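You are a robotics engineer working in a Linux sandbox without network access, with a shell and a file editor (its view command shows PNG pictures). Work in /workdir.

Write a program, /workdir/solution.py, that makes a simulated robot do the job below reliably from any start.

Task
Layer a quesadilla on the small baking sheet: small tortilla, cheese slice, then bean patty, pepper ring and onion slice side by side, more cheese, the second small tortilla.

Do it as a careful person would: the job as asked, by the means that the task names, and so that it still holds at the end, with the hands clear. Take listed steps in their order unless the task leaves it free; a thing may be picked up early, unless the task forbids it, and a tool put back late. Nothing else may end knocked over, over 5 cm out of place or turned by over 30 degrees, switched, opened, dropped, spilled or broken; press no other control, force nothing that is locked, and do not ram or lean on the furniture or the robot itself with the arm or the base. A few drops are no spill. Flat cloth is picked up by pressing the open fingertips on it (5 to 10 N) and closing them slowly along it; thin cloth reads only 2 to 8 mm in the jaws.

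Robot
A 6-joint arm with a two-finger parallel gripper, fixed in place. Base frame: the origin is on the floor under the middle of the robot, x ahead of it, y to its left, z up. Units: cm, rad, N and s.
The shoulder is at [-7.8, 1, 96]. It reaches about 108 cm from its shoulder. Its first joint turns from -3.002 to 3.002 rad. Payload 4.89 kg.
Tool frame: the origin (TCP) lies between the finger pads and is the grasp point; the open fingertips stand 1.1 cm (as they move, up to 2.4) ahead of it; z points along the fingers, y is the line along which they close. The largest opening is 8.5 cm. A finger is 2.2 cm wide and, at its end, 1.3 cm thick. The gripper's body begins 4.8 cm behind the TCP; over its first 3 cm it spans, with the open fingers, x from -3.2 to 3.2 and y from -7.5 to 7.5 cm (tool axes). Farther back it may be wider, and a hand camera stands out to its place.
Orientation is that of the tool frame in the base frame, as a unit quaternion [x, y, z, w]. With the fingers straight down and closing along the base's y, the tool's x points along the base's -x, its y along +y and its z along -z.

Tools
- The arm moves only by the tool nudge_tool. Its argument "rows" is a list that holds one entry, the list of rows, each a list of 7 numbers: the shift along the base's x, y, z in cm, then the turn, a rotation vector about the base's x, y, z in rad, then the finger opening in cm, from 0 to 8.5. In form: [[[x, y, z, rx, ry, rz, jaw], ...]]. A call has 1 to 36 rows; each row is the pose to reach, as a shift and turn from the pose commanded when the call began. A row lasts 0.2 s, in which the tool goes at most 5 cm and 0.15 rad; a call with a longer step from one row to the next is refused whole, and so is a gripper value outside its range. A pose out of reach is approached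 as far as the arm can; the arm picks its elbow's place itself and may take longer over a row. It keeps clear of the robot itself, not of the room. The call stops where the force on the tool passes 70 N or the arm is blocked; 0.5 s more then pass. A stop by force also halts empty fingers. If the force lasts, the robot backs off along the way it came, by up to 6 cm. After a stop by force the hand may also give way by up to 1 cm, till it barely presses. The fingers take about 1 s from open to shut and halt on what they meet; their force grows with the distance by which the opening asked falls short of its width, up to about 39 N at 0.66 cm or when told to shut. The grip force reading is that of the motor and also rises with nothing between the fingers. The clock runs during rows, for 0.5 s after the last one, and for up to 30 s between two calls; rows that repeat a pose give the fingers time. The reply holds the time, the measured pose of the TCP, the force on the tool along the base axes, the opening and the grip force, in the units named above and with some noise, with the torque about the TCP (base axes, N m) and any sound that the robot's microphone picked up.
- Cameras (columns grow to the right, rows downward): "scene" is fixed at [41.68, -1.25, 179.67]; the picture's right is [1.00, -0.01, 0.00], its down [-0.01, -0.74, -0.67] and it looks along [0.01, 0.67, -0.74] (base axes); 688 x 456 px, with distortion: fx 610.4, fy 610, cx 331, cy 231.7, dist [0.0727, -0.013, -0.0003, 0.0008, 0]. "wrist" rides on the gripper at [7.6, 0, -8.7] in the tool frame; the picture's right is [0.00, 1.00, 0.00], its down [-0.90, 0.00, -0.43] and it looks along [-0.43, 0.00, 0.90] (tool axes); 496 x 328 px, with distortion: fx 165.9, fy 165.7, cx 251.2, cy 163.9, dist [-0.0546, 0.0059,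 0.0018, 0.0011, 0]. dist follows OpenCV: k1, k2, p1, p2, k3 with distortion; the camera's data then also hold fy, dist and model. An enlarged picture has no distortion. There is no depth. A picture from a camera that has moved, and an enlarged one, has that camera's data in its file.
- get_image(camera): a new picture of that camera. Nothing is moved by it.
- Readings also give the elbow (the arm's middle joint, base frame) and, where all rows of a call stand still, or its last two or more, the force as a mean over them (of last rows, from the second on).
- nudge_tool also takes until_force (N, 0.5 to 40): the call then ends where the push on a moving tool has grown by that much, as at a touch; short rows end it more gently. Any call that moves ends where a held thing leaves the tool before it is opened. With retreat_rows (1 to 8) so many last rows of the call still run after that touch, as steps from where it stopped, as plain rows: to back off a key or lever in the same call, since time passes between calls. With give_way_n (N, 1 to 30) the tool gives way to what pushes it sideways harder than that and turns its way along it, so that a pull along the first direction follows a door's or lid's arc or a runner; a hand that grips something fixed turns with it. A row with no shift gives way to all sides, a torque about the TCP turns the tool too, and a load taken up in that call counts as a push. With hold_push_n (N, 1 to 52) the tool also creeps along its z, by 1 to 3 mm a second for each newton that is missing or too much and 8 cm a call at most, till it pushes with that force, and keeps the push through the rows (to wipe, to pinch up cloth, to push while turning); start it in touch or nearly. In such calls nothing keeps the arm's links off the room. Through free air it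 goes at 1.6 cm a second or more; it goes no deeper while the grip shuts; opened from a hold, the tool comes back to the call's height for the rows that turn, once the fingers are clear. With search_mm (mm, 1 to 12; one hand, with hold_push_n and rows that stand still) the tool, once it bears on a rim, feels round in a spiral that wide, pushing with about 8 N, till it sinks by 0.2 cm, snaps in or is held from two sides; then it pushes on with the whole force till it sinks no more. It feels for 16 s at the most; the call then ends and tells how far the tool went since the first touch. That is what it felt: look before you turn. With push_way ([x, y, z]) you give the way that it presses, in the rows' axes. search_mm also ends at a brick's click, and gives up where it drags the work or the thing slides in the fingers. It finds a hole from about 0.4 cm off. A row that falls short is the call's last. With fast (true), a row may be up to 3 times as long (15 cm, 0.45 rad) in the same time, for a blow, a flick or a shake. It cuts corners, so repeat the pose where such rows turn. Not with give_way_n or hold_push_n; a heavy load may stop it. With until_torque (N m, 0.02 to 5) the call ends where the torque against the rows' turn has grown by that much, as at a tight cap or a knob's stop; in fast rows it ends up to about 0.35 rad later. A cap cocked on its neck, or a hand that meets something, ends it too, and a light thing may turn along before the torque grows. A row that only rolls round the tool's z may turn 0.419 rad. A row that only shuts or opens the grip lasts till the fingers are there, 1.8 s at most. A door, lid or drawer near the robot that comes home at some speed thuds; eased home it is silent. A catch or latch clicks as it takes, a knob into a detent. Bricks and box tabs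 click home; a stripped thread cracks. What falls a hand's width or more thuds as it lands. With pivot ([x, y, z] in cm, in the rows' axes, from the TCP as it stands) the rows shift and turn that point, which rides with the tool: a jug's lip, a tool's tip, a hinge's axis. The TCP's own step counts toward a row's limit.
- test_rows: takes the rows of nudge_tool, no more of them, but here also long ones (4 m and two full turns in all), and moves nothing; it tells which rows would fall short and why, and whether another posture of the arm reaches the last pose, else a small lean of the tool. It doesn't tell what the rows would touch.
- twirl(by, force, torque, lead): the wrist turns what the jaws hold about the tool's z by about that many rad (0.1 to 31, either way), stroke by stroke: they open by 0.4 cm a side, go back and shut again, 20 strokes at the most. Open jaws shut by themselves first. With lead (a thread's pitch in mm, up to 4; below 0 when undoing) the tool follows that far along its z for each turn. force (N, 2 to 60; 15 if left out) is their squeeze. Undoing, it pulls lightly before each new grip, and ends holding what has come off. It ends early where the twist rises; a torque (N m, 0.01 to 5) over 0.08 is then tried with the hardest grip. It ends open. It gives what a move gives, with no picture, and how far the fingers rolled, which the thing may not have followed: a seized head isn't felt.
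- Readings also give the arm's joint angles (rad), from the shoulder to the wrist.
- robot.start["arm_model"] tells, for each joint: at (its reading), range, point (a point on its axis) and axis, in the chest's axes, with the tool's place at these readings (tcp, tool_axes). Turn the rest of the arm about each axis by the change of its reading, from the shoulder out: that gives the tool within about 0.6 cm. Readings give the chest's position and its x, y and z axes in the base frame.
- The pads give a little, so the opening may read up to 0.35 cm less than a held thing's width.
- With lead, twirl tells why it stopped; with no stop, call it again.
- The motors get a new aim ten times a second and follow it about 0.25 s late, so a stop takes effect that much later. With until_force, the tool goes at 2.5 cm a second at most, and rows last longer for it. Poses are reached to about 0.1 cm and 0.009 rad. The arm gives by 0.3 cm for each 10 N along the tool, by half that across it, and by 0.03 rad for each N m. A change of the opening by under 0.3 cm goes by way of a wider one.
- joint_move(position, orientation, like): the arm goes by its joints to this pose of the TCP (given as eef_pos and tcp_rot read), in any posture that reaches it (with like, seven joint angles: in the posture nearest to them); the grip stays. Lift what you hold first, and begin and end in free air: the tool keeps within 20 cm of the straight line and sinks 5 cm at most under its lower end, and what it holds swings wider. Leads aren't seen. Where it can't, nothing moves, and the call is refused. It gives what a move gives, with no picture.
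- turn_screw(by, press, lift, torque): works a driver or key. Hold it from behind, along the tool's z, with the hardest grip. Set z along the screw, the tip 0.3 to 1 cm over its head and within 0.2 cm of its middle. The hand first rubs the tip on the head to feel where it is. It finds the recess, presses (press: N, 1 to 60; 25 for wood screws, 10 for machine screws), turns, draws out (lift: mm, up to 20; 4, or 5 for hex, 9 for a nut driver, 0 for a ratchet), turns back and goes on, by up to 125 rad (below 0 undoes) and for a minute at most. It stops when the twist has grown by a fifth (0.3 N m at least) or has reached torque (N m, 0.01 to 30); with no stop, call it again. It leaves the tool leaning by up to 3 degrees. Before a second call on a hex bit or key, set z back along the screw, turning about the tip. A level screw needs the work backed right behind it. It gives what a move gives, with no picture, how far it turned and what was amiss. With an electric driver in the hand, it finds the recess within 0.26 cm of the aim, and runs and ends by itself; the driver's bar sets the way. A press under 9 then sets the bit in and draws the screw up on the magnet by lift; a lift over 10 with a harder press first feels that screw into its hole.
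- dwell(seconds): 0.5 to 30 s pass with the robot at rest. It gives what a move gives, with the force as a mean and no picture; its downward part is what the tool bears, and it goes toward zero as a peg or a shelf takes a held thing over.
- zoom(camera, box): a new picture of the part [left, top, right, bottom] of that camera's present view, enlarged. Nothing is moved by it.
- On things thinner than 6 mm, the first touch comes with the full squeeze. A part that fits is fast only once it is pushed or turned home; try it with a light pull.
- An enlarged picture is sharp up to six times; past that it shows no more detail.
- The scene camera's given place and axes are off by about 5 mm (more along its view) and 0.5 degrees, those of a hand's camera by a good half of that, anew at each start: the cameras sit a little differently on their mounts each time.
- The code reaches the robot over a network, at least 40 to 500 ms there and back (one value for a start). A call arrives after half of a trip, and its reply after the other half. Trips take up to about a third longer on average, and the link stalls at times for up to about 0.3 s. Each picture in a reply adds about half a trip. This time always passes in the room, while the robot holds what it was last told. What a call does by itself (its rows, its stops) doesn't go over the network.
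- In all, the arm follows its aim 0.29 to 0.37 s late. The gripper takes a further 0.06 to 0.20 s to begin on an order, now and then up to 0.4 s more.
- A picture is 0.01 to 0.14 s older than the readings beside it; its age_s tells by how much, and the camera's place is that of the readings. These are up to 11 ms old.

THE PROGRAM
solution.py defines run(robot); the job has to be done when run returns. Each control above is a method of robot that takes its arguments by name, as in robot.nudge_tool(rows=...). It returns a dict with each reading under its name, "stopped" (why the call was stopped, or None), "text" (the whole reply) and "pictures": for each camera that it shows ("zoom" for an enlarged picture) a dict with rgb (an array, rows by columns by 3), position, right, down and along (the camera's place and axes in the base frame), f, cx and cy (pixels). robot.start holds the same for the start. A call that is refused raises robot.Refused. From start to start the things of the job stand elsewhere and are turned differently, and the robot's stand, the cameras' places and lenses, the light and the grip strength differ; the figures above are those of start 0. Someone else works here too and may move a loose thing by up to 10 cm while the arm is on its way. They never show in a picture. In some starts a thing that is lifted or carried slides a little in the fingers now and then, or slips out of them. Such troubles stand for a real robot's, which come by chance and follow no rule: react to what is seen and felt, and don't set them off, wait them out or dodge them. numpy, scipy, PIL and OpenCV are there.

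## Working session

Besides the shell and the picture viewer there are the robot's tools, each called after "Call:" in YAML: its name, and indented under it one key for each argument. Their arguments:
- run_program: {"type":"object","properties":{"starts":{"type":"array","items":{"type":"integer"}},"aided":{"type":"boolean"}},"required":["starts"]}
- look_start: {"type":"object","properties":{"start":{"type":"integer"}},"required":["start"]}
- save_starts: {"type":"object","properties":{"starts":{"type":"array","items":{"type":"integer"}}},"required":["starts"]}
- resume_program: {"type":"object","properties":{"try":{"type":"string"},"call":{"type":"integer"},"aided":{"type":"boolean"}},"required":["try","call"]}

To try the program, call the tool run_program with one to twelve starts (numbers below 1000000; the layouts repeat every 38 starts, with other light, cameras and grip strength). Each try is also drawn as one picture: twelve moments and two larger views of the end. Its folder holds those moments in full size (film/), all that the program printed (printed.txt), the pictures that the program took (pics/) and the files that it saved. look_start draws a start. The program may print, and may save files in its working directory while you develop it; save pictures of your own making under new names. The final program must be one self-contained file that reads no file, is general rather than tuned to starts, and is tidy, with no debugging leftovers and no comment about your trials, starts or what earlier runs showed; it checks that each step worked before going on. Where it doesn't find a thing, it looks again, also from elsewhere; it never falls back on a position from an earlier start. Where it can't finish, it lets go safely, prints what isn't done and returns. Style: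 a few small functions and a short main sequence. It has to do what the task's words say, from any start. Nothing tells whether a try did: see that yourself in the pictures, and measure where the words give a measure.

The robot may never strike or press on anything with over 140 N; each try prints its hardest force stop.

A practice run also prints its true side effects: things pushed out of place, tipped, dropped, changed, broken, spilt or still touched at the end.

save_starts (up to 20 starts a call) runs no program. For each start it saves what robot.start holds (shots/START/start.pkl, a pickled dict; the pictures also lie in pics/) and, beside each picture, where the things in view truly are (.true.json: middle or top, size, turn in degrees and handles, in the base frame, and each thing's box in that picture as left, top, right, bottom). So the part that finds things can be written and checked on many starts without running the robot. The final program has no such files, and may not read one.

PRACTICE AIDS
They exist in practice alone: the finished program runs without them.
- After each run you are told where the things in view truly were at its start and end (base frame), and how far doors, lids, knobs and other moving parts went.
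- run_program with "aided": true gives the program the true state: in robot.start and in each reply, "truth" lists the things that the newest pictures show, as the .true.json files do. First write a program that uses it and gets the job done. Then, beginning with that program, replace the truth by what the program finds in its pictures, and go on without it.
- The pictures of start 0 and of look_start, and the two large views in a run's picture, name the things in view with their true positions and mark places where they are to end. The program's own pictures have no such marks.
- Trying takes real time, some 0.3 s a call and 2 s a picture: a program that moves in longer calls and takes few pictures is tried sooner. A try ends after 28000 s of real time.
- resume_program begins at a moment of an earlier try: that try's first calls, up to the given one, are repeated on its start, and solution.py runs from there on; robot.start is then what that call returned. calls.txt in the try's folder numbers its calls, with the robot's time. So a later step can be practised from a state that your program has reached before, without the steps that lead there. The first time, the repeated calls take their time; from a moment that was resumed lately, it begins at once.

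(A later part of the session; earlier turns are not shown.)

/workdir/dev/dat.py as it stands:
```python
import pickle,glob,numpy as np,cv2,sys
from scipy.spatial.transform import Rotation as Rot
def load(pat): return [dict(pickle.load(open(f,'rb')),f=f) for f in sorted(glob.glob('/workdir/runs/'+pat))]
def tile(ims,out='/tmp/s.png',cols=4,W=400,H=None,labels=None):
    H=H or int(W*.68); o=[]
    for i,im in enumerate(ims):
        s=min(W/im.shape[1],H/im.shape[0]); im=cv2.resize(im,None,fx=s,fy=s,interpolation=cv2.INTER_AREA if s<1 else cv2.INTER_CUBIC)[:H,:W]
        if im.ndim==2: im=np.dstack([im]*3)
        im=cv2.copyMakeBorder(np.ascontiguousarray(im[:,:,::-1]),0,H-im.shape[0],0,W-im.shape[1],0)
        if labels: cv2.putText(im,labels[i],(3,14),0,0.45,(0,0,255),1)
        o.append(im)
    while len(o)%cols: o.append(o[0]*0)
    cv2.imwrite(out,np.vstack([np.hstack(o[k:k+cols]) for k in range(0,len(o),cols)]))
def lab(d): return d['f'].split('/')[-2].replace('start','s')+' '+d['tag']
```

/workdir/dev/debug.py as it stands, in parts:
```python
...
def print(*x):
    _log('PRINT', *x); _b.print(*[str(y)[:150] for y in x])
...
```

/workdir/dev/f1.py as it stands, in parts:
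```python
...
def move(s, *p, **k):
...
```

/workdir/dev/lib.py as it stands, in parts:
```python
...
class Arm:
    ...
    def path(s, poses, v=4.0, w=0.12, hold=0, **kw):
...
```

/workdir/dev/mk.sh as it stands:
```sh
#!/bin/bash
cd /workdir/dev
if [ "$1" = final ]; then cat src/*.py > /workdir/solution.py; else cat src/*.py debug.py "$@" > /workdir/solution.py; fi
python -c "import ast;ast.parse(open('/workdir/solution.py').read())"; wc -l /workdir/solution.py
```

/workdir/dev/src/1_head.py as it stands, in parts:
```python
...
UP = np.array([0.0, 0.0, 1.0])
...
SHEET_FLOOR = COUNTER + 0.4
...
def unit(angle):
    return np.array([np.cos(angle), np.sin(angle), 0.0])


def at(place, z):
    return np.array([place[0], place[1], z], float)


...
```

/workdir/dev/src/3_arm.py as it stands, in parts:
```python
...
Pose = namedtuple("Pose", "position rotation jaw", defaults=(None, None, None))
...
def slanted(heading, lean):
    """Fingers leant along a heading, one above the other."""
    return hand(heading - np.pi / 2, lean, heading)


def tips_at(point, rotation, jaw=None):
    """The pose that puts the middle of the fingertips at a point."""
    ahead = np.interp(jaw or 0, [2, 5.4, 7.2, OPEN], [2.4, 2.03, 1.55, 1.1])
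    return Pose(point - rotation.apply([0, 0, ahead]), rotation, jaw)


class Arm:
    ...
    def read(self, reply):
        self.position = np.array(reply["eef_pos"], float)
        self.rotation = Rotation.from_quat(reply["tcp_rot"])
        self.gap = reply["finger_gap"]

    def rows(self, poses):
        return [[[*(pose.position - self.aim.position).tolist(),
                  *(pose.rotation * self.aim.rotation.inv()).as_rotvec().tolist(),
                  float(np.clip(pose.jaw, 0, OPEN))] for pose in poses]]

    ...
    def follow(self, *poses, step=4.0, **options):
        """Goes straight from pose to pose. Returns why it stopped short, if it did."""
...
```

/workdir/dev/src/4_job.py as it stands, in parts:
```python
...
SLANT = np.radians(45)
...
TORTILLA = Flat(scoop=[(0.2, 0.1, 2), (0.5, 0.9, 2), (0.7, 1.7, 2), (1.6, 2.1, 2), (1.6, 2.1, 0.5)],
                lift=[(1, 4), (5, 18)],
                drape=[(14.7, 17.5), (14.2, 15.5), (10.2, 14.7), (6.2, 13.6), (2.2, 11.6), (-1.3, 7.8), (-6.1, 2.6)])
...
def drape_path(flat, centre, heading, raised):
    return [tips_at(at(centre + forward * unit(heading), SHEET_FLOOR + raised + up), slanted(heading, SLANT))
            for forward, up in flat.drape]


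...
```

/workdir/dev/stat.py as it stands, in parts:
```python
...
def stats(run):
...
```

```bash
cd /workdir/dev; python - <<'E'
import sys,re; sys.path.insert(0,'.')
from dat import *
exec(open('stat.py').read()); stats('032*7[56]')
ims=[];L=[]
for s,pat in (('71','find<topping'),('75','inspect|grip_top'),('76','inspect|grip_top')):
    D=[d for d in load(f'032_start{s}/v*.pkl') if re.search(pat,d['tag'])]
    D=D[3:9] if s=='71' else D[-12:]
    for d in D: ims.append(d['pic']['rgb']); L.append(s+' '+d['f'][-8:-4]+' '+d['tag'].replace('view<','').replace('look<','')[:16])
tile(ims,cols=6,W=290,H=200,labels=L)
E
grep "FIT.*find<topping.*pepper" ../runs/032_start71/log.txt | head -8 | cut -c1-120
```

```text
032_start75 1 out1.02 tor(-0.6,-0.2) che(-0.0,-0.2) pat(3.1,2.8) [Trouble: dropped] pep(2.6,-3.6) [Trouble: dropped] F6@#163topping<_run oni(-4.3,-0.8) [Trouble: the onion lies off its place] [Trouble: the fingers missed the onion] F6@#199topping<_run oni(-2.9,-0.6) F9@#220drape<drape< che(0.4,-0.0) out0.0 F7@#243drape<drape< tor(-2.0,-0.1) dq 0
032_start76 1 out0.96 tor(-1.2,0.7) F5@#69lay<cheese<_ che(-1.1,-0.2) [Trouble: the patty is not between the fingers] pat(1.2,2.8) [Trouble: dropped] pep(1.3,-3.1) [Trouble: dropped] oni(-4.0,-0.3) che(0.2,0.0) out0.02 tor(0.9,-0.6) dq 0
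  FIT v25 overview<guesses<find<topping<_run pepper [68.63 47.1  93.8 ] 30 q 0.42 
  FIT v26 find<topping<_run_code<_run_module pepper [68.13 47.6  93.8 ] 24 q 0.89 
  FIT v28 find<topping<_run_code<_run_module pepper [60.63 51.72 93.8 ] 84 q 0.8 
  FIT v29 find<topping<_run_code<_run_module pepper [61.  51.6 93.8] 6 q 0.23 
  FIT v30 find<topping<_run_code<_run_module pepper [60.55 51.9  93.8 ] 84 q 0.4 
  FIT v31 find<topping<_run_code<_run_module pepper [61.05 51.65 93.8 ] 6 q 0.24 
  FIT v32 find<topping<_run_code<_run_module pepper [37.5 60.1 93.8] 48 q 0.1 
  FIT v33 find<topping<_run_code<_run_module pepper [69.88 25.6  93.8 ] 48 q 0.1 
```

View /tmp/s.png

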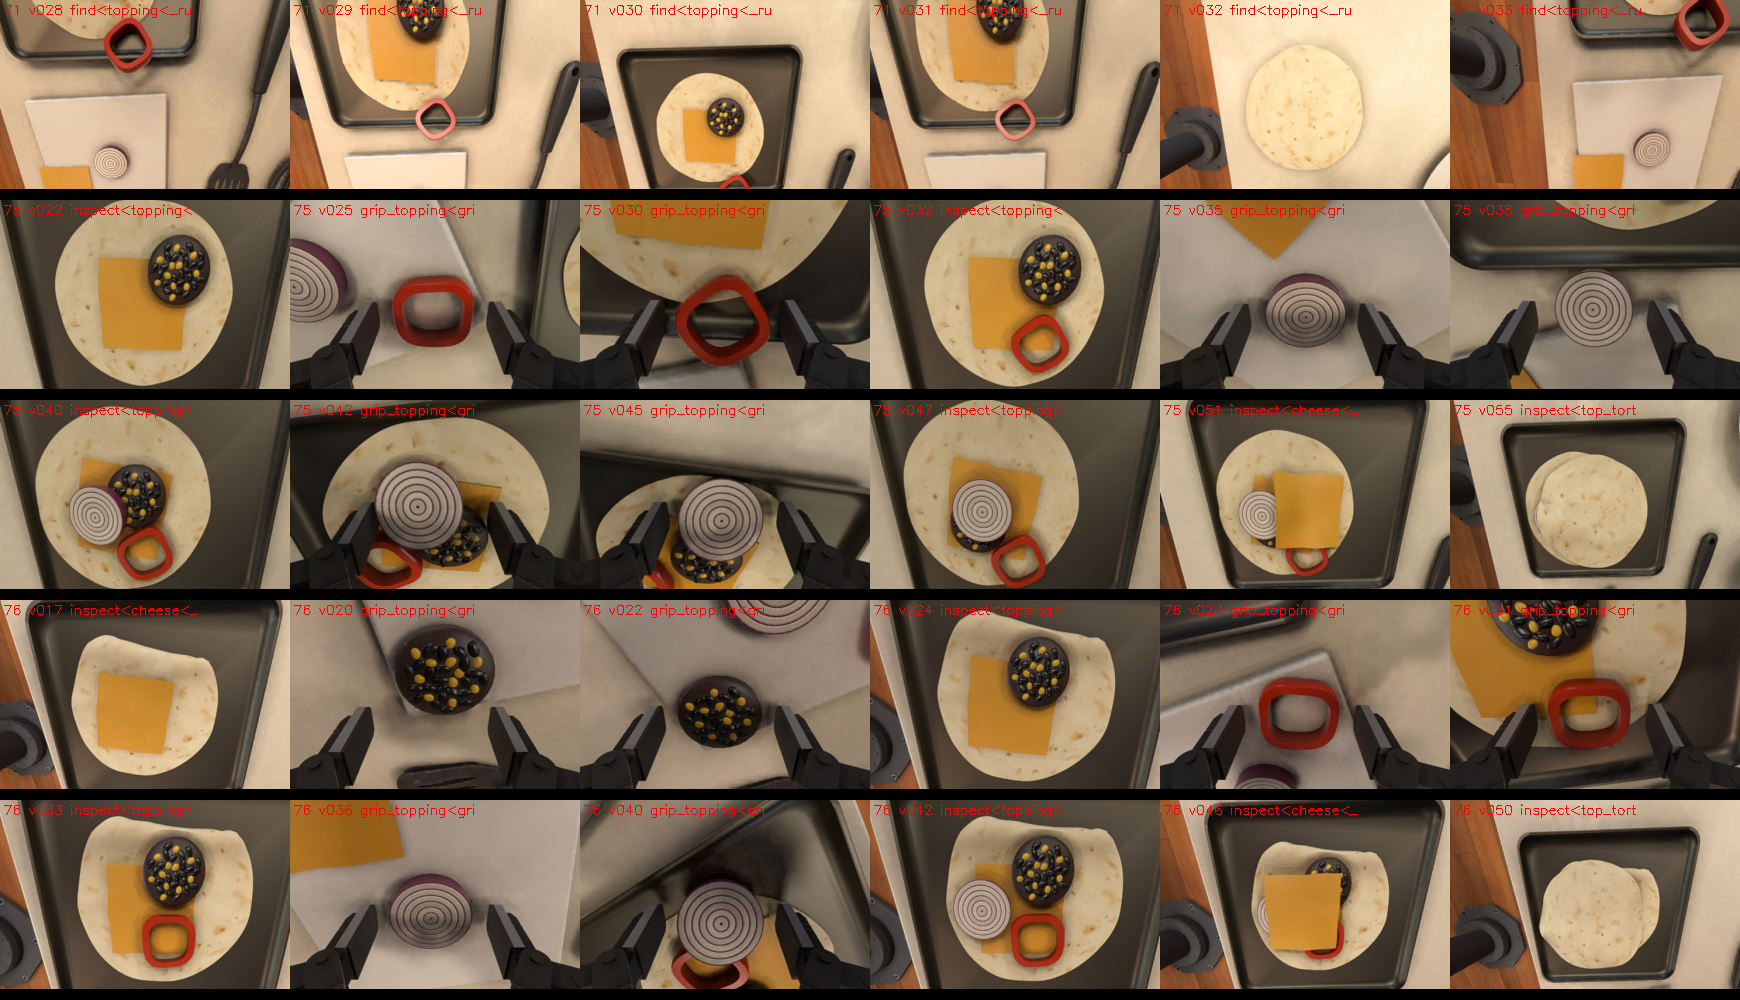

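```bash
cd /workdir; grep -v AIM runs/032_start76/log.txt | cut -c1-130 | sed -n '/OUT/,/inspect<cheese/p' | head -48;  grep -v AIM runs/032_start75/log.txt | cut -c1-130 | sed -n '/v38 grip/,/v40 insp/p'; cd dev; python - <<'E'
import sys,re; sys.path.insert(0,'.')
from dat import *
ims=[];L=[]
for s,ns in (('76',(11,12,13,14,15,16,17)),('75',(39,))):
    for n in ns:
        d=pickle.load(open(f'/workdir/runs/032_start{s}/v{n:03d}.pkl','rb'))
        ims.append(d['pic']['rgb']); L.append(s+f' v{n} '+d['tag'].replace('view<','').replace('look<','')[:22])
tile(ims,cols=4,W=420,H=290,labels=L)
E
```

```text
  OUT 0.96
  EDGE [20.95 83.31 93.3 ] 40.0 []
#41 scoop<scoop<take<bottom_tortilla<_ t 39.1 [19.05, 81.71, 101.4] F [-0.6, -0.8, -0.1] gap 1.96 0.1  
#42 scoop<scoop<take<bottom_tortilla<_ t 40.4 [19.07, 81.7, 97.4] F [-0.5, -0.2, 0.7] gap 1.96 0.0  
#43 scoop<scoop<take<bottom_tortilla<_ t 44.3 [19.02, 81.7, 94.6] F [0.3, 0.0, 1.8] gap 1.96 0.1 stopped in row 16: the force on t
#44 scoop<scoop<take<bottom_tortilla<_ t 47.0 [20.3, 82.82, 94.68] F [0.0, 0.3, 0.1] gap 1.96 0.0  
#45 scoop<scoop<take<bottom_tortilla<_ t 52.2 [21.04, 83.37, 96.16] F [-0.1, -0.3, 0.1] gap 0.61 0.0  
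#46 scoop<scoop<take<bottom_tortilla<_ t 53.5 [21.04, 83.37, 96.17] F [-0.3, 0.0, -0.9] gap 0.13 48.1  
#47 scoop<scoop<take<bottom_tortilla<_ t 56.8 [24.98, 86.53, 114.11] F [2.5, -2.4, -0.3] gap 0.01 39.5  
  SHARE bottom_tortilla is_wood 0.0
#49 lay<bottom_tortilla<_run_code<_run t 60.6 [52.63, 77.13, 111.16] F [0.5, -0.3, 0.2] gap 0.23 60.0  
  FIT v13 <genexpr><follow_sheet<lay<bottom_ sheet [42.82 68.87 93.  ] 44 q 0.41 
  FIT v13 <genexpr><follow_sheet<lay<bottom_ sheet [42.82 68.87 93.  ] 44 q 0.41 
  DRAPE 42.57 68.75 93.0 0.698
#51 drape<drape<lay<bottom_tortilla<_r t 70.8 [37.42, 64.45, 97.32] F [1.3, 0.4, -0.4] gap 0.23 44.7  
#52 drape<drape<lay<bottom_tortilla<_r t 72.0 [36.57, 63.75, 96.17] F [-0.1, 0.0, -0.6] gap 0.2 35.8  
#53 drape<drape<lay<bottom_tortilla<_r t 73.5 [36.96, 64.0, 96.59] F [0.4, 0.6, 0.1] gap 1.46 0.1  
#54 drape<drape<lay<bottom_tortilla<_r t 75.2 [35.3, 62.63, 97.42] F [-0.8, -0.7, -0.4] gap 1.46 0.0  
#55 drape<drape<lay<bottom_tortilla<_r t 76.5 [35.29, 62.58, 105.36] F [0.5, 0.1, 0.4] gap 1.46 0.1  
#57 hover<look<inspect<bottom_tortilla t 78.6 [45.44, 65.26, 109.15] F [-0.9, -0.2, 0.2] gap 8.54 0.1  
  FIT v14 inspect<bottom_tortilla<_run_code< tortilla [41.2 68.5 92.1] 0 q 0.62 
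#60 hover<look<find<spare<cheese<_run_ t 80.7 [55.82, 46.86, 108.13] F [0.0, 0.2, -0.1] gap 8.54 0.0  
  FIT v15 find<spare<cheese<_run_code<_run_m cheese [53.07 50.75 93.  ] 54 q 0.85 
  EDGE [50.72 47.51 93.  ] 54.0 []
#62 scoop<scoop<take<cheese<_run_code< t 83.2 [49.27, 45.5, 101.4] F [-0.7, 0.3, 0.0] gap 2.14 0.0  
#63 scoop<scoop<take<cheese<_run_code< t 84.5 [49.32, 45.5, 97.48] F [1.0, 0.1, -0.9] gap 2.14 0.0  
#64 scoop<scoop<take<cheese<_run_code< t 88.4 [49.32, 45.56, 94.66] F [-0.3, 0.2, 0.5] gap 2.14 0.1 stopped in row 16: the force o
#65 scoop<scoop<take<cheese<_run_code< t 91.9 [50.68, 47.54, 94.76] F [-0.4, 0.1, 0.2] gap 2.14 0.1  
#66 scoop<scoop<take<cheese<_run_code< t 94.1 [50.38, 47.03, 94.97] F [-0.6, 0.5, -0.1] gap 0.68 0.0  
#67 scoop<scoop<take<cheese<_run_code< t 95.6 [50.37, 47.03, 95.02] F [-0.6, -2.0, -1.0] gap 0.1 34.0  
#68 scoop<scoop<take<cheese<_run_code< t 97.9 [51.5, 48.63, 104.96] F [-2.0, 1.2, -1.4] gap 0.17 30.4  
#69 lay<cheese<_run_code<_run_module_a t 101.0 [42.14, 69.19, 103.64] F [0.1, -1.4, 5.1] gap 0.26 55.1  
  FIT v16 <genexpr><follow_sheet<lay<cheese< sheet [42.32 68.75 93.  ] 44 q 0.48 
  FIT v16 <genexpr><follow_sheet<lay<cheese< sheet [42.32 68.75 93.  ] 44 q 0.48 
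  DRAPE 41.28 68.39 92.1 0.698
#71 drape<drape<lay<cheese<_run_code<_ t 107.3 [37.93, 65.56, 95.26] F [-1.2, -0.2, -0.3] gap 0.1 44.3  
#72 drape<drape<lay<cheese<_run_code<_ t 108.8 [38.22, 65.88, 95.64] F [-0.1, 0.1, 0.0] gap 1.46 0.0  
#73 drape<drape<lay<cheese<_run_code<_ t 110.5 [36.59, 64.47, 96.45] F [0.6, -0.4, -0.5] gap 1.46 0.1  
#74 drape<drape<lay<cheese<_run_code<_ t 111.8 [36.61, 64.4, 104.48] F [0.0, -0.8, 0.2] gap 1.46 0.2  
#76 hover<look<inspect<cheese<_run_cod t 113.9 [44.49, 64.49, 105.53] F [0.0, 0.7, 0.1] gap 8.51 0.1  
  OUT 0.02
  EDGE [21.96 84.03 93.3 ] 40.0 []
#224 scoop<scoop<take<top_tortilla<_run t 326.8 [20.12, 82.4, 101.44] F [0.4, -0.1, -0.4] gap 2.0 0.0  
#225 scoop<scoop<take<top_tortilla<_run t 328.9 [20.02, 82.39, 97.4] F [-0.6, 0.2, -0.8] gap 2.0 0.1  
#226 scoop<scoop<take<top_tortilla<_run t 333.1 [20.03, 82.48, 94.58] F [0.2, 0.2, 0.0] gap 2.0 0.1 stopped in row 16: the force o
#227 scoop<scoop<take<top_tortilla<_run t 335.8 [21.35, 83.45, 94.63] F [-0.7, -0.3, 0.8] gap 2.0 0.1  
#228 scoop<scoop<take<top_tortilla<_run t 341.0 [22.07, 84.03, 96.2] F [-1.3, -0.8, -0.4] gap 0.47 0.0  
#229 scoop<scoop<take<top_tortilla<_run t 342.3 [22.06, 84.03, 96.2] F [0.2, 0.7, 1.1] gap 0.24 50.3  
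  FIT v38 grip_topping<grip_topping<topping< onion [64.61 43.32 94.08] 0 q 0.77 
#159 grip_topping<grip_topping<topping< t 305.3 [64.42, 43.23, 95.18] F [-0.7, 1.1, 0.4] gap 4.96 12.2  
#160 topping<_run_code<_run_module_as_m t 307.0 [64.4, 43.2, 98.6] F [0.1, -0.2, -0.9] gap 4.96 12.2  
#161 topping<_run_code<_run_module_as_m t 310.7 [53.82, 51.58, 98.65] F [0.4, -0.2, -0.4] gap 4.96 12.2  
  FIT v39 <genexpr><follow_sheet<topping<_ru sheet [55.98 54.2  93.  ] 48 q 0.53 
  FIT v39 <genexpr><follow_sheet<topping<_ru sheet [55.98 54.2  93.  ] 48 q 0.53 
#163 topping<_run_code<_run_module_as_m t 315.5 [54.03, 51.55, 95.54] F [0.2, 0.8, 6.3] gap 4.96 11.7  
#164 topping<_run_code<_run_module_as_m t 317.9 [54.03, 51.59, 95.66] F [0.0, 1.0, -0.6] gap 6.13 0.1  
#165 topping<_run_code<_run_module_as_m t 319.8 [53.89, 51.5, 100.18] F [-0.8, -0.5, 1.0] gap 6.13 0.1  
#167 hover<look<inspect<topping<_run_co t 324.1 [59.54, 50.5, 106.55] F [0.0, -0.6, -0.3] gap 8.35 0.1  
  FIT v40 inspect<topping<_run_code<_run_mod onion [53.5  50.12 93.5 ] 0 q 0.83 
```

View /tmp/s.png

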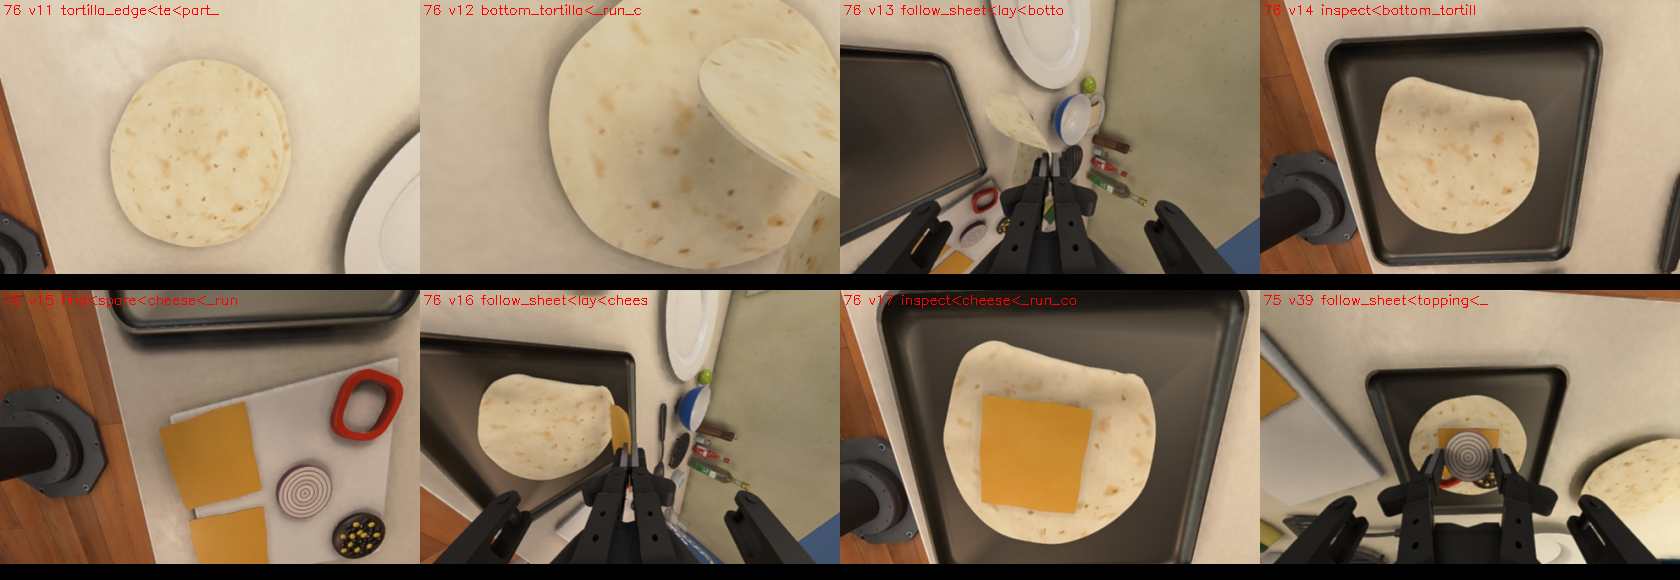

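```bash
cd /workdir/dev; python - <<'E'
import sys,re; sys.path.insert(0,'.')
from dat import *
ims=[];L=[]
for r in sorted(glob.glob('/workdir/runs/029*')+glob.glob('/workdir/runs/03[012]*')):
    log=open(r+'/log.txt').read()
    m=re.search(r'FIT v(\d+) <genexpr><follow_sheet<lay<bottom',log)
    d=pickle.load(open(r+'/v%03d.pkl'%int(m.group(1)),'rb'))
    ff=[float(x) for x in re.findall(r'gap [\d.]+ ([\d.]+)',log[log.index('EDGE'):m.start()])[-3:]]
    c=[float(x) for x in re.search(r'DRAPE (.*)',log).group(1).split()]
    p=np.array([float(x) for x in re.search(r'inspect<bottom\S* tortilla \[(.*?)\]',log).group(1).split()][:2])-c[:2]; H=c[3]
    im=d['pic']['rgb']; h,w=im.shape[:2]
    ims.append(im[int(h*.22):int(h*.8),int(w*.22):int(w*.6)]); L.append(r.split('start')[1][:4]+' %.0fN %.1f,%.1f'%(np.mean(ff),p@[np.cos(H),np.sin(H)],p@[-np.sin(H),np.cos(H)]))
tile(ims,cols=10,W=170,H=170,labels=L)
E
```

```text
(no output)
```

View /tmp/s.png

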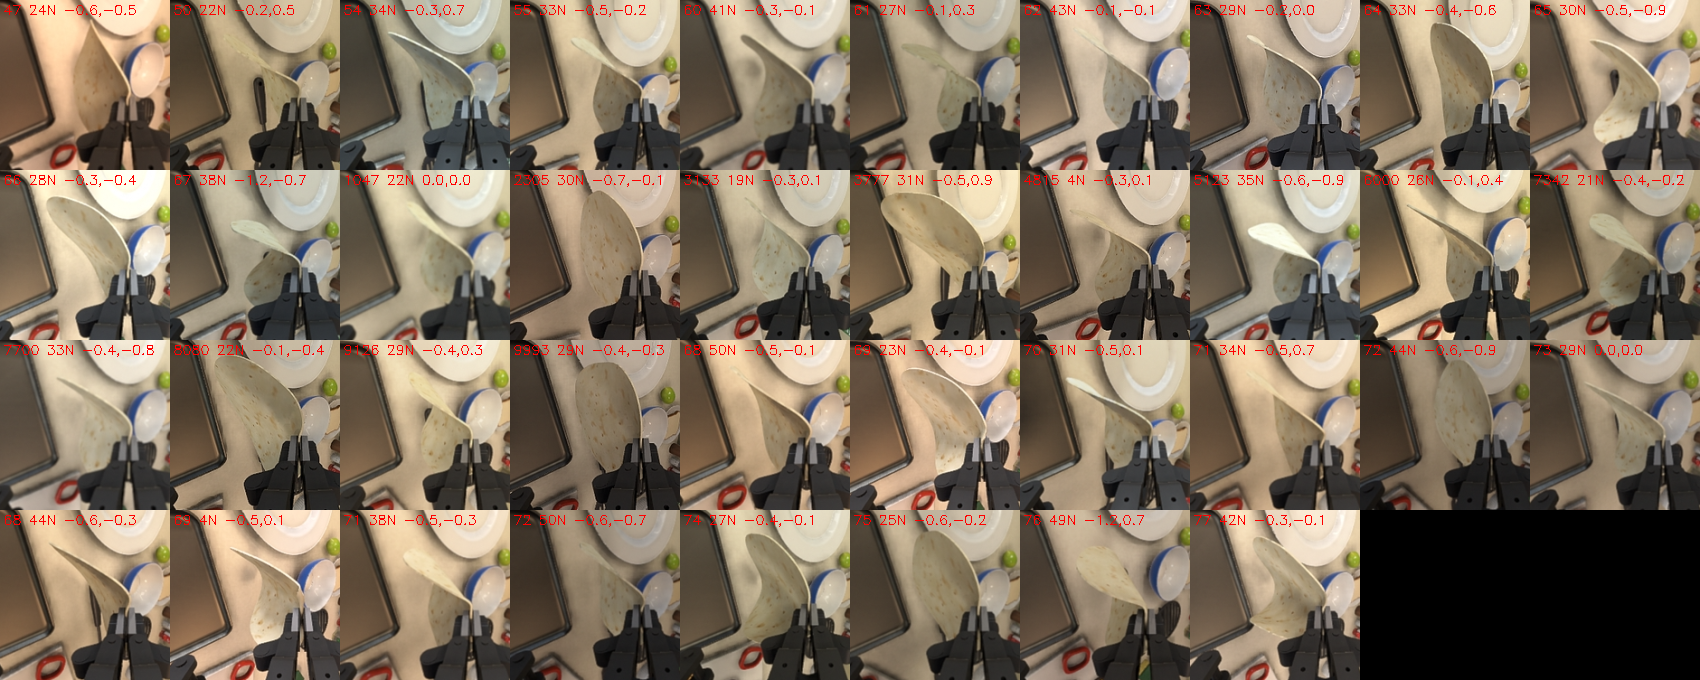

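```bash
cd /workdir/dev; cat > x2.py <<'E'

def _run(robot):
    arm = Arm(robot); arm.aim = arm.aim._replace(jaw=0.5); H = 0.698; ahead = unit(H); mid = np.array([42.57, 68.75, 93])
    arm.move(Pose(jaw=0))
    arm.move(*[Pose(arm.position + f * ahead + u * UP) for f, u in TORTILLA.lift], step=1.5)
    arm.move(drape_path(TORTILLA, mid, H, 0)[0], step=2)
    P = []
    for i in range(24):
        r = robot.get_image(camera='wrist'); P.append((r.get('time'), r['pictures']['wrist']['rgb']))
        if i >= 8: r = robot.dwell(seconds=0.5 if i < 16 else 1.5)
    _pk.dump(P, open('series.p', 'wb'))
E
./mk.sh x2.py; sed -n 44,47p ../runs/032_start76/calls.txt | cut -c1-150
```

```text
737 /workdir/solution.py
44 47.0 s nudge_tool
45 52.2 s nudge_tool
46 53.5 s nudge_tool
47 56.8 s nudge_tool
```

Call:
resume_program:
  try: "032_start76"
  call: 45

```text
start 76: the program ran to its end; ended at 87 s after 43 calls; force stops 0; side effects: none; picture: runs/033_start76/film.png
truly, at the start (base frame, cm): small tortilla middle [28.0, 89.1, 93.3]; small tortilla middle [28.2, 89.6, 93.5]; cheese slice middle [53.0, 50.7, 93.0]; cheese slice middle [60.6, 44.8, 93.0]; red pepper ring middle [60.3, 62.5, 93.5], turned -18.0 degrees; onion slice middle [61.9, 54.2, 93.5], turned -38.0 degrees; black bean patty middle [70.3, 54.7, 93.5], turned -38.0 degrees; small baking sheet middle [42.6, 68.8, 92.3], turned -48.0 degrees
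truly, at the end (base frame, cm): small tortilla middle [28.0, 89.0, 93.3]; small tortilla middle [53.7, 78.3, 103.1]; cheese slice middle [53.0, 50.7, 93.0]; cheese slice middle [60.6, 44.8, 93.0]; red pepper ring middle [60.3, 62.5, 93.5], turned -18.0 degrees; onion slice middle [61.9, 54.2, 93.5], turned -38.0 degrees; black bean patty middle [70.3, 54.7, 93.5], turned -38.0 degrees; small baking sheet middle [42.6, 68.8, 92.3], turned -48.0 degrees; turner middle [72.3, 72.3, 92.5], turned -45.0 degrees; cereal bowl middle [72.1, 89.8, 94.9], turned -45.0 degrees; chopping board middle [61.1, 53.3, 92.2], turned -38.0 degrees; serving plate middle [54.3, 103.8, 92.7], turned -45.0 degrees; lime middle [75.2, 104.4, 93.9]; trivet middle [90.2, 76.7, 92.4], turned -45.0 degrees
truly, parts that move: narrow cupboard drawer slides from 0 (shut) to 475 (open) mm: 0 at the start, 0 to 0 on the way, 0 at the end
```

```bash
cd /workdir/dev; cat > ser.py <<'E'
import sys; sys.path.insert(0,'.')
from dat import *
ims=[];L=[]
for r in sys.argv[1:]:
    for t,im in pickle.load(open(glob.glob(f'/workdir/runs/{r}*/series.p')[0],'rb')):
        ims.append(im[60:230,150:320]); L.append(str(t))
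tile(ims,cols=12,W=140,H=140,labels=L)
E
python ser.py 033; grep "^#" ../runs/033*/log.txt | awk '{print $4, $(NF-1), $NF}' | tr '\n' ';' | cut -c1-900
```

```text
52.9 0.13 35.7;56.2 0.13 28.0;60.0 0.08 28.7;61.9 0.12 29.7;63.1 0.12 31.2;64.2 0.12 28.5;65.4 0.12 34.4;66.5 0.15 30.3;67.7 0.03 29.4;68.8 0.09 36.9;70.0 0.18 28.9;72.1 0.13 37.9;74.3 0.2 55.1;76.5 0.09 28.8;78.6 0.07 46.4;80.8 0.2 36.7;82.9 0.17 29.1;85.1 0.12 52.5;87.2 0.16 29.9;
```

View /tmp/s.png

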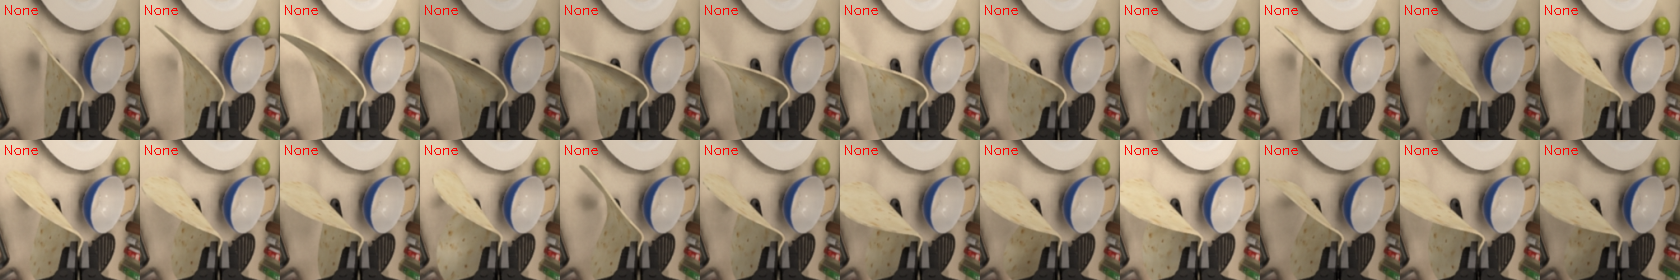

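```bash
cd /workdir/dev; sed -i 's/arm.move(Pose(jaw=0))/arm.move(Pose(jaw=0.06))/' x2.py; ./mk.sh x2.py
```

```text
737 /workdir/solution.py
```

Call:
resume_program:
  try: "032_start76"
  call: 45

```text
start 76: the program ran to its end; ended at 87 s after 43 calls; force stops 0; side effects: q tortilla is still touched; picture: runs/034_start76/film.png
truly, at the start (base frame, cm): small tortilla middle [28.0, 89.1, 93.3]; small tortilla middle [28.2, 89.6, 93.5]; cheese slice middle [53.0, 50.7, 93.0]; cheese slice middle [60.6, 44.8, 93.0]; red pepper ring middle [60.3, 62.5, 93.5], turned -18.0 degrees; onion slice middle [61.9, 54.2, 93.5], turned -38.0 degrees; black bean patty middle [70.3, 54.7, 93.5], turned -38.0 degrees; small baking sheet middle [42.6, 68.8, 92.3], turned -48.0 degrees
truly, at the end (base frame, cm): small tortilla middle [28.0, 89.0, 93.3]; small tortilla middle [53.3, 78.2, 103.2]; cheese slice middle [53.0, 50.7, 93.0]; cheese slice middle [60.6, 44.8, 93.0]; red pepper ring middle [60.3, 62.5, 93.5], turned -18.0 degrees; onion slice middle [61.9, 54.2, 93.5], turned -38.0 degrees; black bean patty middle [70.3, 54.7, 93.5], turned -38.0 degrees; small baking sheet middle [42.6, 68.8, 92.3], turned -48.0 degrees; turner middle [72.3, 72.3, 92.5], turned -45.0 degrees; cereal bowl middle [72.1, 89.8, 94.9], turned -45.0 degrees; chopping board middle [61.1, 53.3, 92.2], turned -38.0 degrees; serving plate middle [54.3, 103.8, 92.7], turned -45.0 degrees; lime middle [75.2, 104.4, 93.9]; trivet middle [90.2, 76.7, 92.4], turned -45.0 degrees
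```

```bash
cd /workdir/dev; python ser.py 034; grep "^#" ../runs/034*/log.txt | awk '{print $4, $(NF-1), $NF}' | tr '\n' ';' | cut -c1-900
```

```text
52.9 0.13 35.7;56.2 0.15 56.4;59.9 0.24 52.4;61.9 0.09 45.4;63.0 0.09 41.0;64.2 0.13 47.2;65.3 0.3 53.2;66.5 0.25 53.6;67.7 0.2 55.1;68.8 0.15 28.9;69.9 0.28 48.3;72.1 0.05 43.7;74.3 0.24 35.5;76.4 0.12 47.1;78.6 0.24 46.6;80.7 0.06 34.2;82.9 0.22 60.2;85.0 0.13 30.1;87.2 0.25 43.9;
```

View /tmp/s.png

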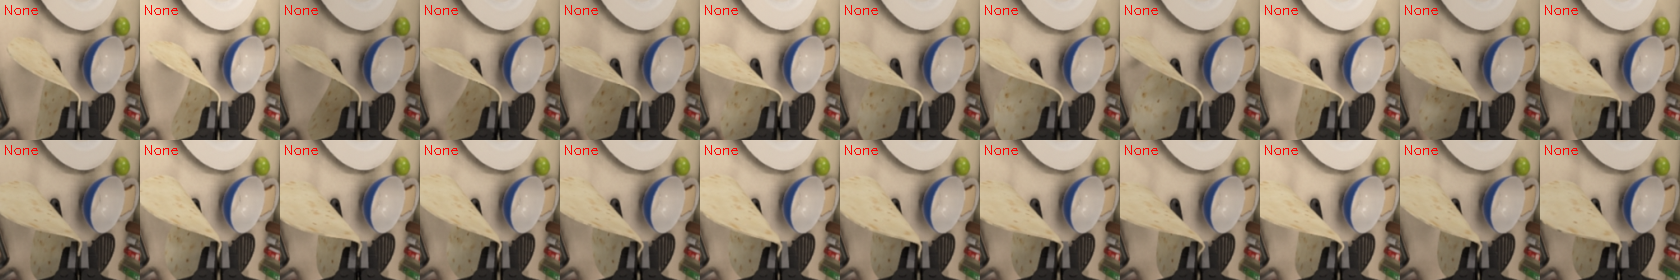

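```bash
cd /workdir/dev; sed -i 's/arm.move(Pose(jaw=0.06))/arm.move(Pose(jaw=0.18))/' x2.py; ./mk.sh x2.py
```

```text
737 /workdir/solution.py
```

Call:
resume_program:
  try: "032_start76"
  call: 45

```text
start 76: the program ran to its end; ended at 88 s after 43 calls; force stops 0; side effects: q tortilla is still touched; picture: runs/035_start76/film.png
truly, at the start (base frame, cm): small tortilla middle [28.0, 89.1, 93.3]; small tortilla middle [28.2, 89.6, 93.5]; cheese slice middle [53.0, 50.7, 93.0]; cheese slice middle [60.6, 44.8, 93.0]; red pepper ring middle [60.3, 62.5, 93.5], turned -18.0 degrees; onion slice middle [61.9, 54.2, 93.5], turned -38.0 degrees; black bean patty middle [70.3, 54.7, 93.5], turned -38.0 degrees; small baking sheet middle [42.6, 68.8, 92.3], turned -48.0 degrees
truly, at the end (base frame, cm): small tortilla middle [28.0, 89.0, 93.3]; small tortilla middle [53.9, 78.4, 102.5]; cheese slice middle [53.0, 50.7, 93.0]; cheese slice middle [60.6, 44.8, 93.0]; red pepper ring middle [60.3, 62.5, 93.5], turned -18.0 degrees; onion slice middle [61.9, 54.2, 93.5], turned -38.0 degrees; black bean patty middle [70.3, 54.7, 93.5], turned -38.0 degrees; small baking sheet middle [42.6, 68.8, 92.3], turned -48.0 degrees; turner middle [72.3, 72.3, 92.5], turned -45.0 degrees; cereal bowl middle [72.1, 89.8, 94.9], turned -45.0 degrees; chopping board middle [61.1, 53.3, 92.2], turned -38.0 degrees; serving plate middle [54.3, 103.8, 92.7], turned -45.0 degrees; lime middle [75.2, 104.4, 93.9]; trivet middle [90.2, 76.7, 92.4], turned -45.0 degrees
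```

```bash
cd /workdir/dev; python ser.py 035; grep "^#" ../runs/035*/log.txt | awk '{print $4, $(NF-1), $NF}' | tr '\n' ';' | cut -c1-900
```

```text
53.7 0.19 0.9;57.0 0.23 0.8;60.7 0.23 0.8;62.7 0.23 0.5;63.8 0.23 0.5;65.0 0.23 1.0;66.1 0.23 1.3;67.3 0.23 1.4;68.4 0.23 1.1;69.6 0.23 1.5;70.7 0.23 0.7;72.9 0.23 0.5;75.0 0.23 0.9;77.2 0.23 1.1;79.3 0.23 0.7;81.5 0.23 0.7;83.7 0.23 0.3;85.8 0.23 0.6;88.0 0.23 0.9;
```

View /tmp/s.png

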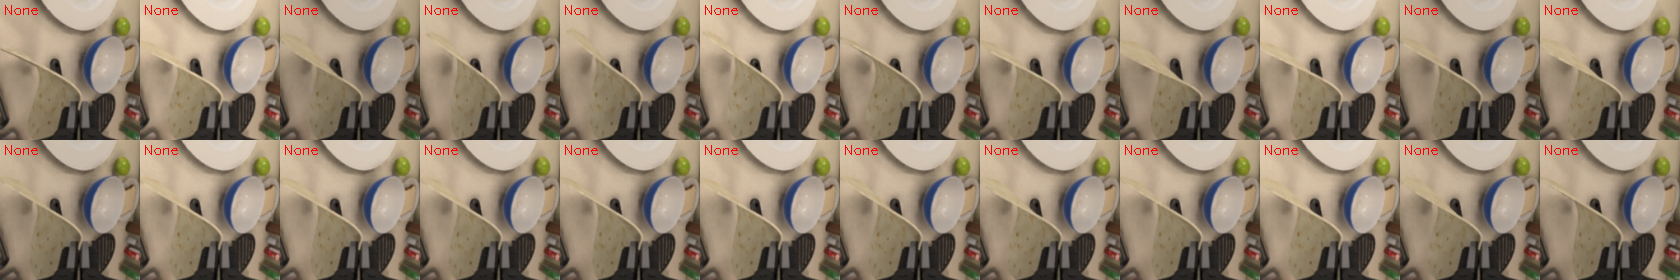

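```bash
cd /workdir/dev; cat > x3.py <<'E'

JAW = 0.0
def _run(robot):
    arm = Arm(robot); arm.aim = arm.aim._replace(jaw=0.5); H = 0.698; ahead = unit(H); mid = np.array([42.57, 68.75, 93])
    P = []
    for i in range(12):
        arm.follow(Pose(jaw=JAW)); r = robot.dwell(seconds=0.5); lab = '%.2f %.0fN' % (r['finger_gap'], r['finger_force'])
        arm.follow(*[Pose(arm.position + f * ahead + u * UP) for f, u in TORTILLA.lift], step=1.5)
        if i == 0: over = arm.aim.position
        else: arm.follow(Pose(over), step=1.5)
        robot.dwell(seconds=0.5)
        arm.follow(drape_path(TORTILLA, mid, H, 0)[0], step=2)
        robot.dwell(seconds=WAIT)
        arm.follow(*drape_path(TORTILLA, mid, H, 0), step=0.8)
        P.append((lab, robot.get_image(camera='wrist')['pictures']['wrist']['rgb'][::2, ::2]))
        arm.follow(Pose(jaw=0.5))
    _pk.dump(P, open('series.p', 'wb'))
WAIT = 0.5
E
./mk.sh x3.py; cat > ser.py <<'E'
import sys; sys.path.insert(0,'.')
from dat import *
ims=[];L=[]
for r in sys.argv[1:]:
    for t,im in pickle.load(open(glob.glob(f'/workdir/runs/{r}*/series.p')[0],'rb')):
        ims.append(im[:130,40:170]); L.append(str(t))
tile(ims,cols=12,W=140,H=140,labels=L)
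E
```

```text
744 /workdir/solution.py
```

Call:
resume_program:
  try: "032_start76"
  call: 45

```text
start 76: the program ran to its end; ended at 359 s after 131 calls; force stops 0; side effects: q tortilla is still touched; picture: runs/036_start76/film.png
truly, at the start (base frame, cm): small tortilla middle [28.0, 89.1, 93.3]; small tortilla middle [28.2, 89.6, 93.5]; cheese slice middle [53.0, 50.7, 93.0]; cheese slice middle [60.6, 44.8, 93.0]; red pepper ring middle [60.3, 62.5, 93.5], turned -18.0 degrees; onion slice middle [61.9, 54.2, 93.5], turned -38.0 degrees; black bean patty middle [70.3, 54.7, 93.5], turned -38.0 degrees; small baking sheet middle [42.6, 68.8, 92.3], turned -48.0 degrees
truly, at the end (base frame, cm): small tortilla middle [28.0, 89.0, 93.3]; small tortilla middle [40.9, 69.0, 92.8]; cheese slice middle [53.0, 50.7, 93.0]; cheese slice middle [60.6, 44.8, 93.0]; red pepper ring middle [60.3, 62.5, 93.5], turned -18.0 degrees; onion slice middle [61.9, 54.2, 93.5], turned -38.0 degrees; black bean patty middle [70.3, 54.7, 93.5], turned -38.0 degrees; small baking sheet middle [42.6, 68.8, 92.3], turned -48.0 degrees; chopping board middle [61.1, 53.3, 92.2], turned -38.0 degrees; turner middle [72.3, 72.3, 92.5], turned -45.0 degrees; serving plate middle [54.3, 103.8, 92.7], turned -45.0 degrees; cereal bowl middle [72.1, 89.8, 94.9], turned -45.0 degrees
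```

```bash
cd /workdir/dev; sed -i 's/^JAW = .*/JAW = 0.12/' x3.py; ./mk.sh x3.py
```

```text
744 /workdir/solution.py
```

Call:
resume_program:
  try: "032_start76"
  call: 45

```text
start 76: the program ran to its end; ended at 360 s after 131 calls; force stops 0; side effects: q tortilla is still touched; picture: runs/037_start76/film.png
truly, at the start (base frame, cm): small tortilla middle [28.0, 89.1, 93.3]; small tortilla middle [28.2, 89.6, 93.5]; cheese slice middle [53.0, 50.7, 93.0]; cheese slice middle [60.6, 44.8, 93.0]; red pepper ring middle [60.3, 62.5, 93.5], turned -18.0 degrees; onion slice middle [61.9, 54.2, 93.5], turned -38.0 degrees; black bean patty middle [70.3, 54.7, 93.5], turned -38.0 degrees; small baking sheet middle [42.6, 68.8, 92.3], turned -48.0 degrees
truly, at the end (base frame, cm): small tortilla middle [28.0, 89.0, 93.3]; small tortilla middle [41.5, 68.4, 92.7]; cheese slice middle [53.0, 50.7, 93.0]; cheese slice middle [60.6, 44.8, 93.0]; red pepper ring middle [60.3, 62.5, 93.5], turned -18.0 degrees; onion slice middle [61.9, 54.2, 93.5], turned -38.0 degrees; black bean patty middle [70.3, 54.7, 93.5], turned -38.0 degrees; small baking sheet middle [42.6, 68.8, 92.3], turned -48.0 degrees; chopping board middle [61.1, 53.3, 92.2], turned -38.0 degrees; turner middle [72.3, 72.3, 92.5], turned -45.0 degrees; serving plate middle [54.3, 103.8, 92.7], turned -45.0 degrees; cereal bowl middle [72.1, 89.8, 94.9], turned -45.0 degrees
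```

```bash
cd /workdir/dev; python ser.py 036 037
```

```text
(no output)
```

View /tmp/s.png

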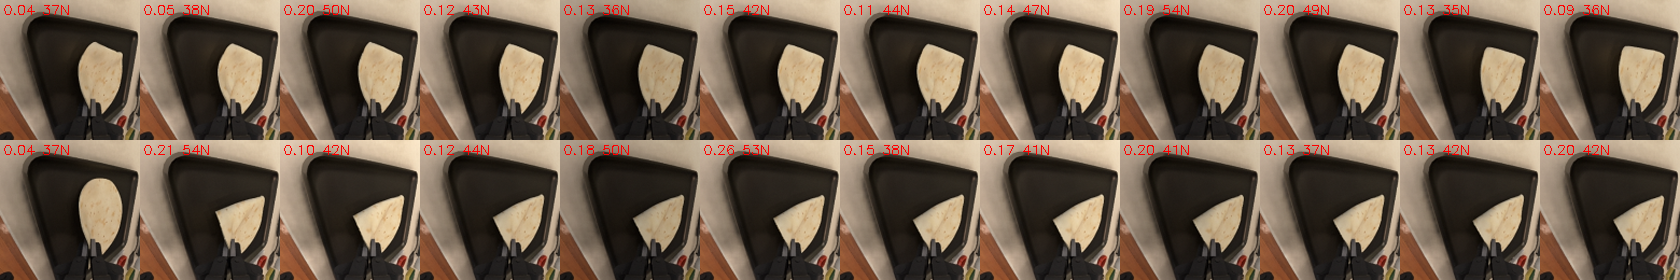

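```bash
cd /workdir/dev; cat > x3.py <<'E'

PATH = [(12.5, 17.5, 0), (12, 15.2, 0), (8.5, 14.2, 0), (5.2, 12.8, 0), (2.2, 10.7, 0.1), (-1.3, 7.5, 0.5), (-6.1, 2.6, 1)]
def _run(robot):
    arm = Arm(robot); arm.aim = arm.aim._replace(jaw=0.5); H = 0.698; ahead = unit(H); mid = np.array([42.57, 68.75, 93])
    P = []
    def pose(f, u, lean): return tips_at(at(mid + f * ahead, SHEET_FLOOR + u), slanted(H, lean))
    lean = next(l for l in np.arange(0, 0.8, 0.06) if not robot.test_rows(rows=arm.rows([pose(PATH[0][0] + 1.5, PATH[0][1], l)])).get("would fall short"))
    _b.print('lean', lean)
    path = [pose(f, u, lean + k * (SLANT - lean)) for f, u, k in PATH]
    for i in range(8):
        arm.follow(Pose(jaw=0)); r = robot.dwell(seconds=0.5); lab = '%.2f %.0fN' % (r['finger_gap'], r['finger_force'])
        arm.follow(*[Pose(arm.position + f * ahead + u * UP) for f, u in TORTILLA.lift], step=1.5)
        if i == 0: over = arm.aim.position
        else: arm.follow(Pose(over), step=1.5)
        robot.dwell(seconds=0.5)
        arm.follow(path[0], step=2)
        robot.dwell(seconds=0.5)
        if i < 2:
            for k in (0, 3): arm.follow(*path[1:k + 1], path[k], step=0.8); P.append(('h', robot.get_image(camera='wrist')['pictures']['wrist']['rgb'][40::2, 40::2]))
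            arm.follow(*path[4:], step=0.8)
        else: arm.follow(*path, step=0.8)
        P.append((lab, robot.get_image(camera='wrist')['pictures']['wrist']['rgb'][::2, ::2]))
        arm.follow(Pose(jaw=0.5))
    _pk.dump(P, open('series.p', 'wb'))
E
./mk.sh x3.py
```

```text
750 /workdir/solution.py
```

Call:
resume_program:
  try: "032_start76"
  call: 45

```text
start 76: the program crashed; ended at 51 s after 0 calls; force stops 0; side effects: q tortilla is still touched; picture: runs/038_start76/film.png
truly, at the start (base frame, cm): small tortilla middle [28.0, 89.1, 93.3]; small tortilla middle [28.2, 89.6, 93.5]; cheese slice middle [53.0, 50.7, 93.0]; cheese slice middle [60.6, 44.8, 93.0]; red pepper ring middle [60.3, 62.5, 93.5], turned -18.0 degrees; onion slice middle [61.9, 54.2, 93.5], turned -38.0 degrees; black bean patty middle [70.3, 54.7, 93.5], turned -38.0 degrees; small baking sheet middle [42.6, 68.8, 92.3], turned -48.0 degrees
truly, at the end (base frame, cm): small tortilla middle [28.0, 89.0, 93.3]; small tortilla middle [27.0, 88.7, 93.7]; cheese slice middle [53.0, 50.7, 93.0]; cheese slice middle [60.6, 44.8, 93.0]; red pepper ring middle [60.3, 62.5, 93.5], turned -18.0 degrees; onion slice middle [61.9, 54.2, 93.5], turned -38.0 degrees; black bean patty middle [70.3, 54.7, 93.5], turned -38.0 degrees; small baking sheet middle [42.6, 68.8, 92.3], turned -48.0 degrees; serving plate middle [54.3, 103.8, 92.7], turned -45.0 degrees
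Traceback (most recent call last):
  File "solution.py", line 726, in run
    _run(_Robot(robot))
    ~~~~^^^^^^^^^^^^^^^
  File "solution.py", line 733, in _run
    lean = next(l for l in np.arange(0, 0.8, 0.06) if not robot.test_rows(rows=arm.rows([pose(PATH[0][0] + 1.5, PATH[0][1], l)])).get("would fall short"))
  File "solution.py", line 733, in <genexpr>
    lean = next(l for l in np.arange(0, 0.8, 0.06) if not robot.test_rows(rows=arm.rows([pose(PATH[0][0] + 1.5, PATH[0][1], l)])).get("would fall short"))
                                                                               ~~~~~~~~^^^^^^^^^^^^^^^^^^^^^^^^^^^^^^^^^^^^^^^^^
  File "solution.py", line 259, in rows
    float(np.clip(pose.jaw, 0, OPEN))] for pose in poses]]
          ~~~~~~~^^^^^^^^^^^^^^^^^^^
TypeError: '>=' not supported between instances of 'NoneType' and 'int'
```

```bash
cd /workdir/dev; python ser.py 038
```

```text
Traceback (most recent call last):
  File "/workdir/dev/ser.py", line 5, in <module>
    for t,im in pickle.load(open(glob.glob(f'/workdir/runs/{r}*/series.p')[0],'rb')):
                                 ~~~~~~~~~~~~~~~~~~~~~~~~~~~~~~~~~~~~~~~~~^^^
IndexError: list index out of range
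```

View /tmp/s.png

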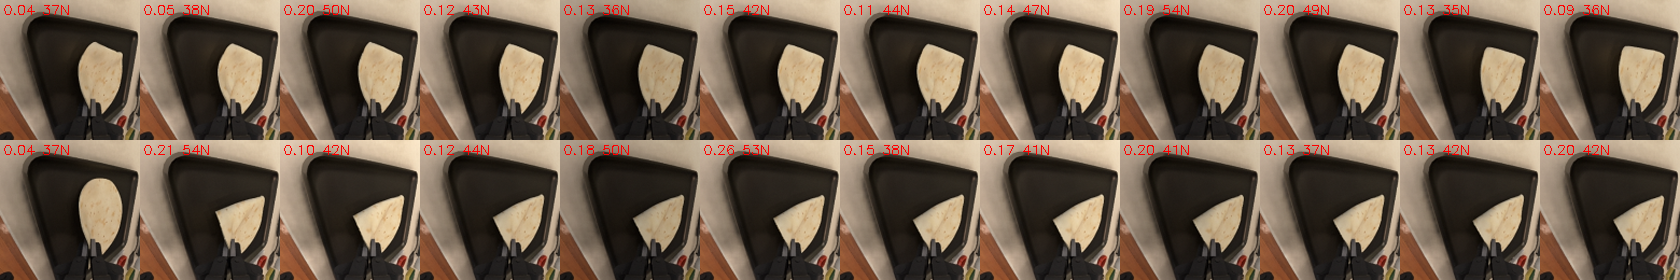

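```bash
cd /workdir/dev; sed -i 's/slanted(H, lean))$/slanted(H, lean), 0)/' x3.py; ./mk.sh x3.py
```

```text
750 /workdir/solution.py
```

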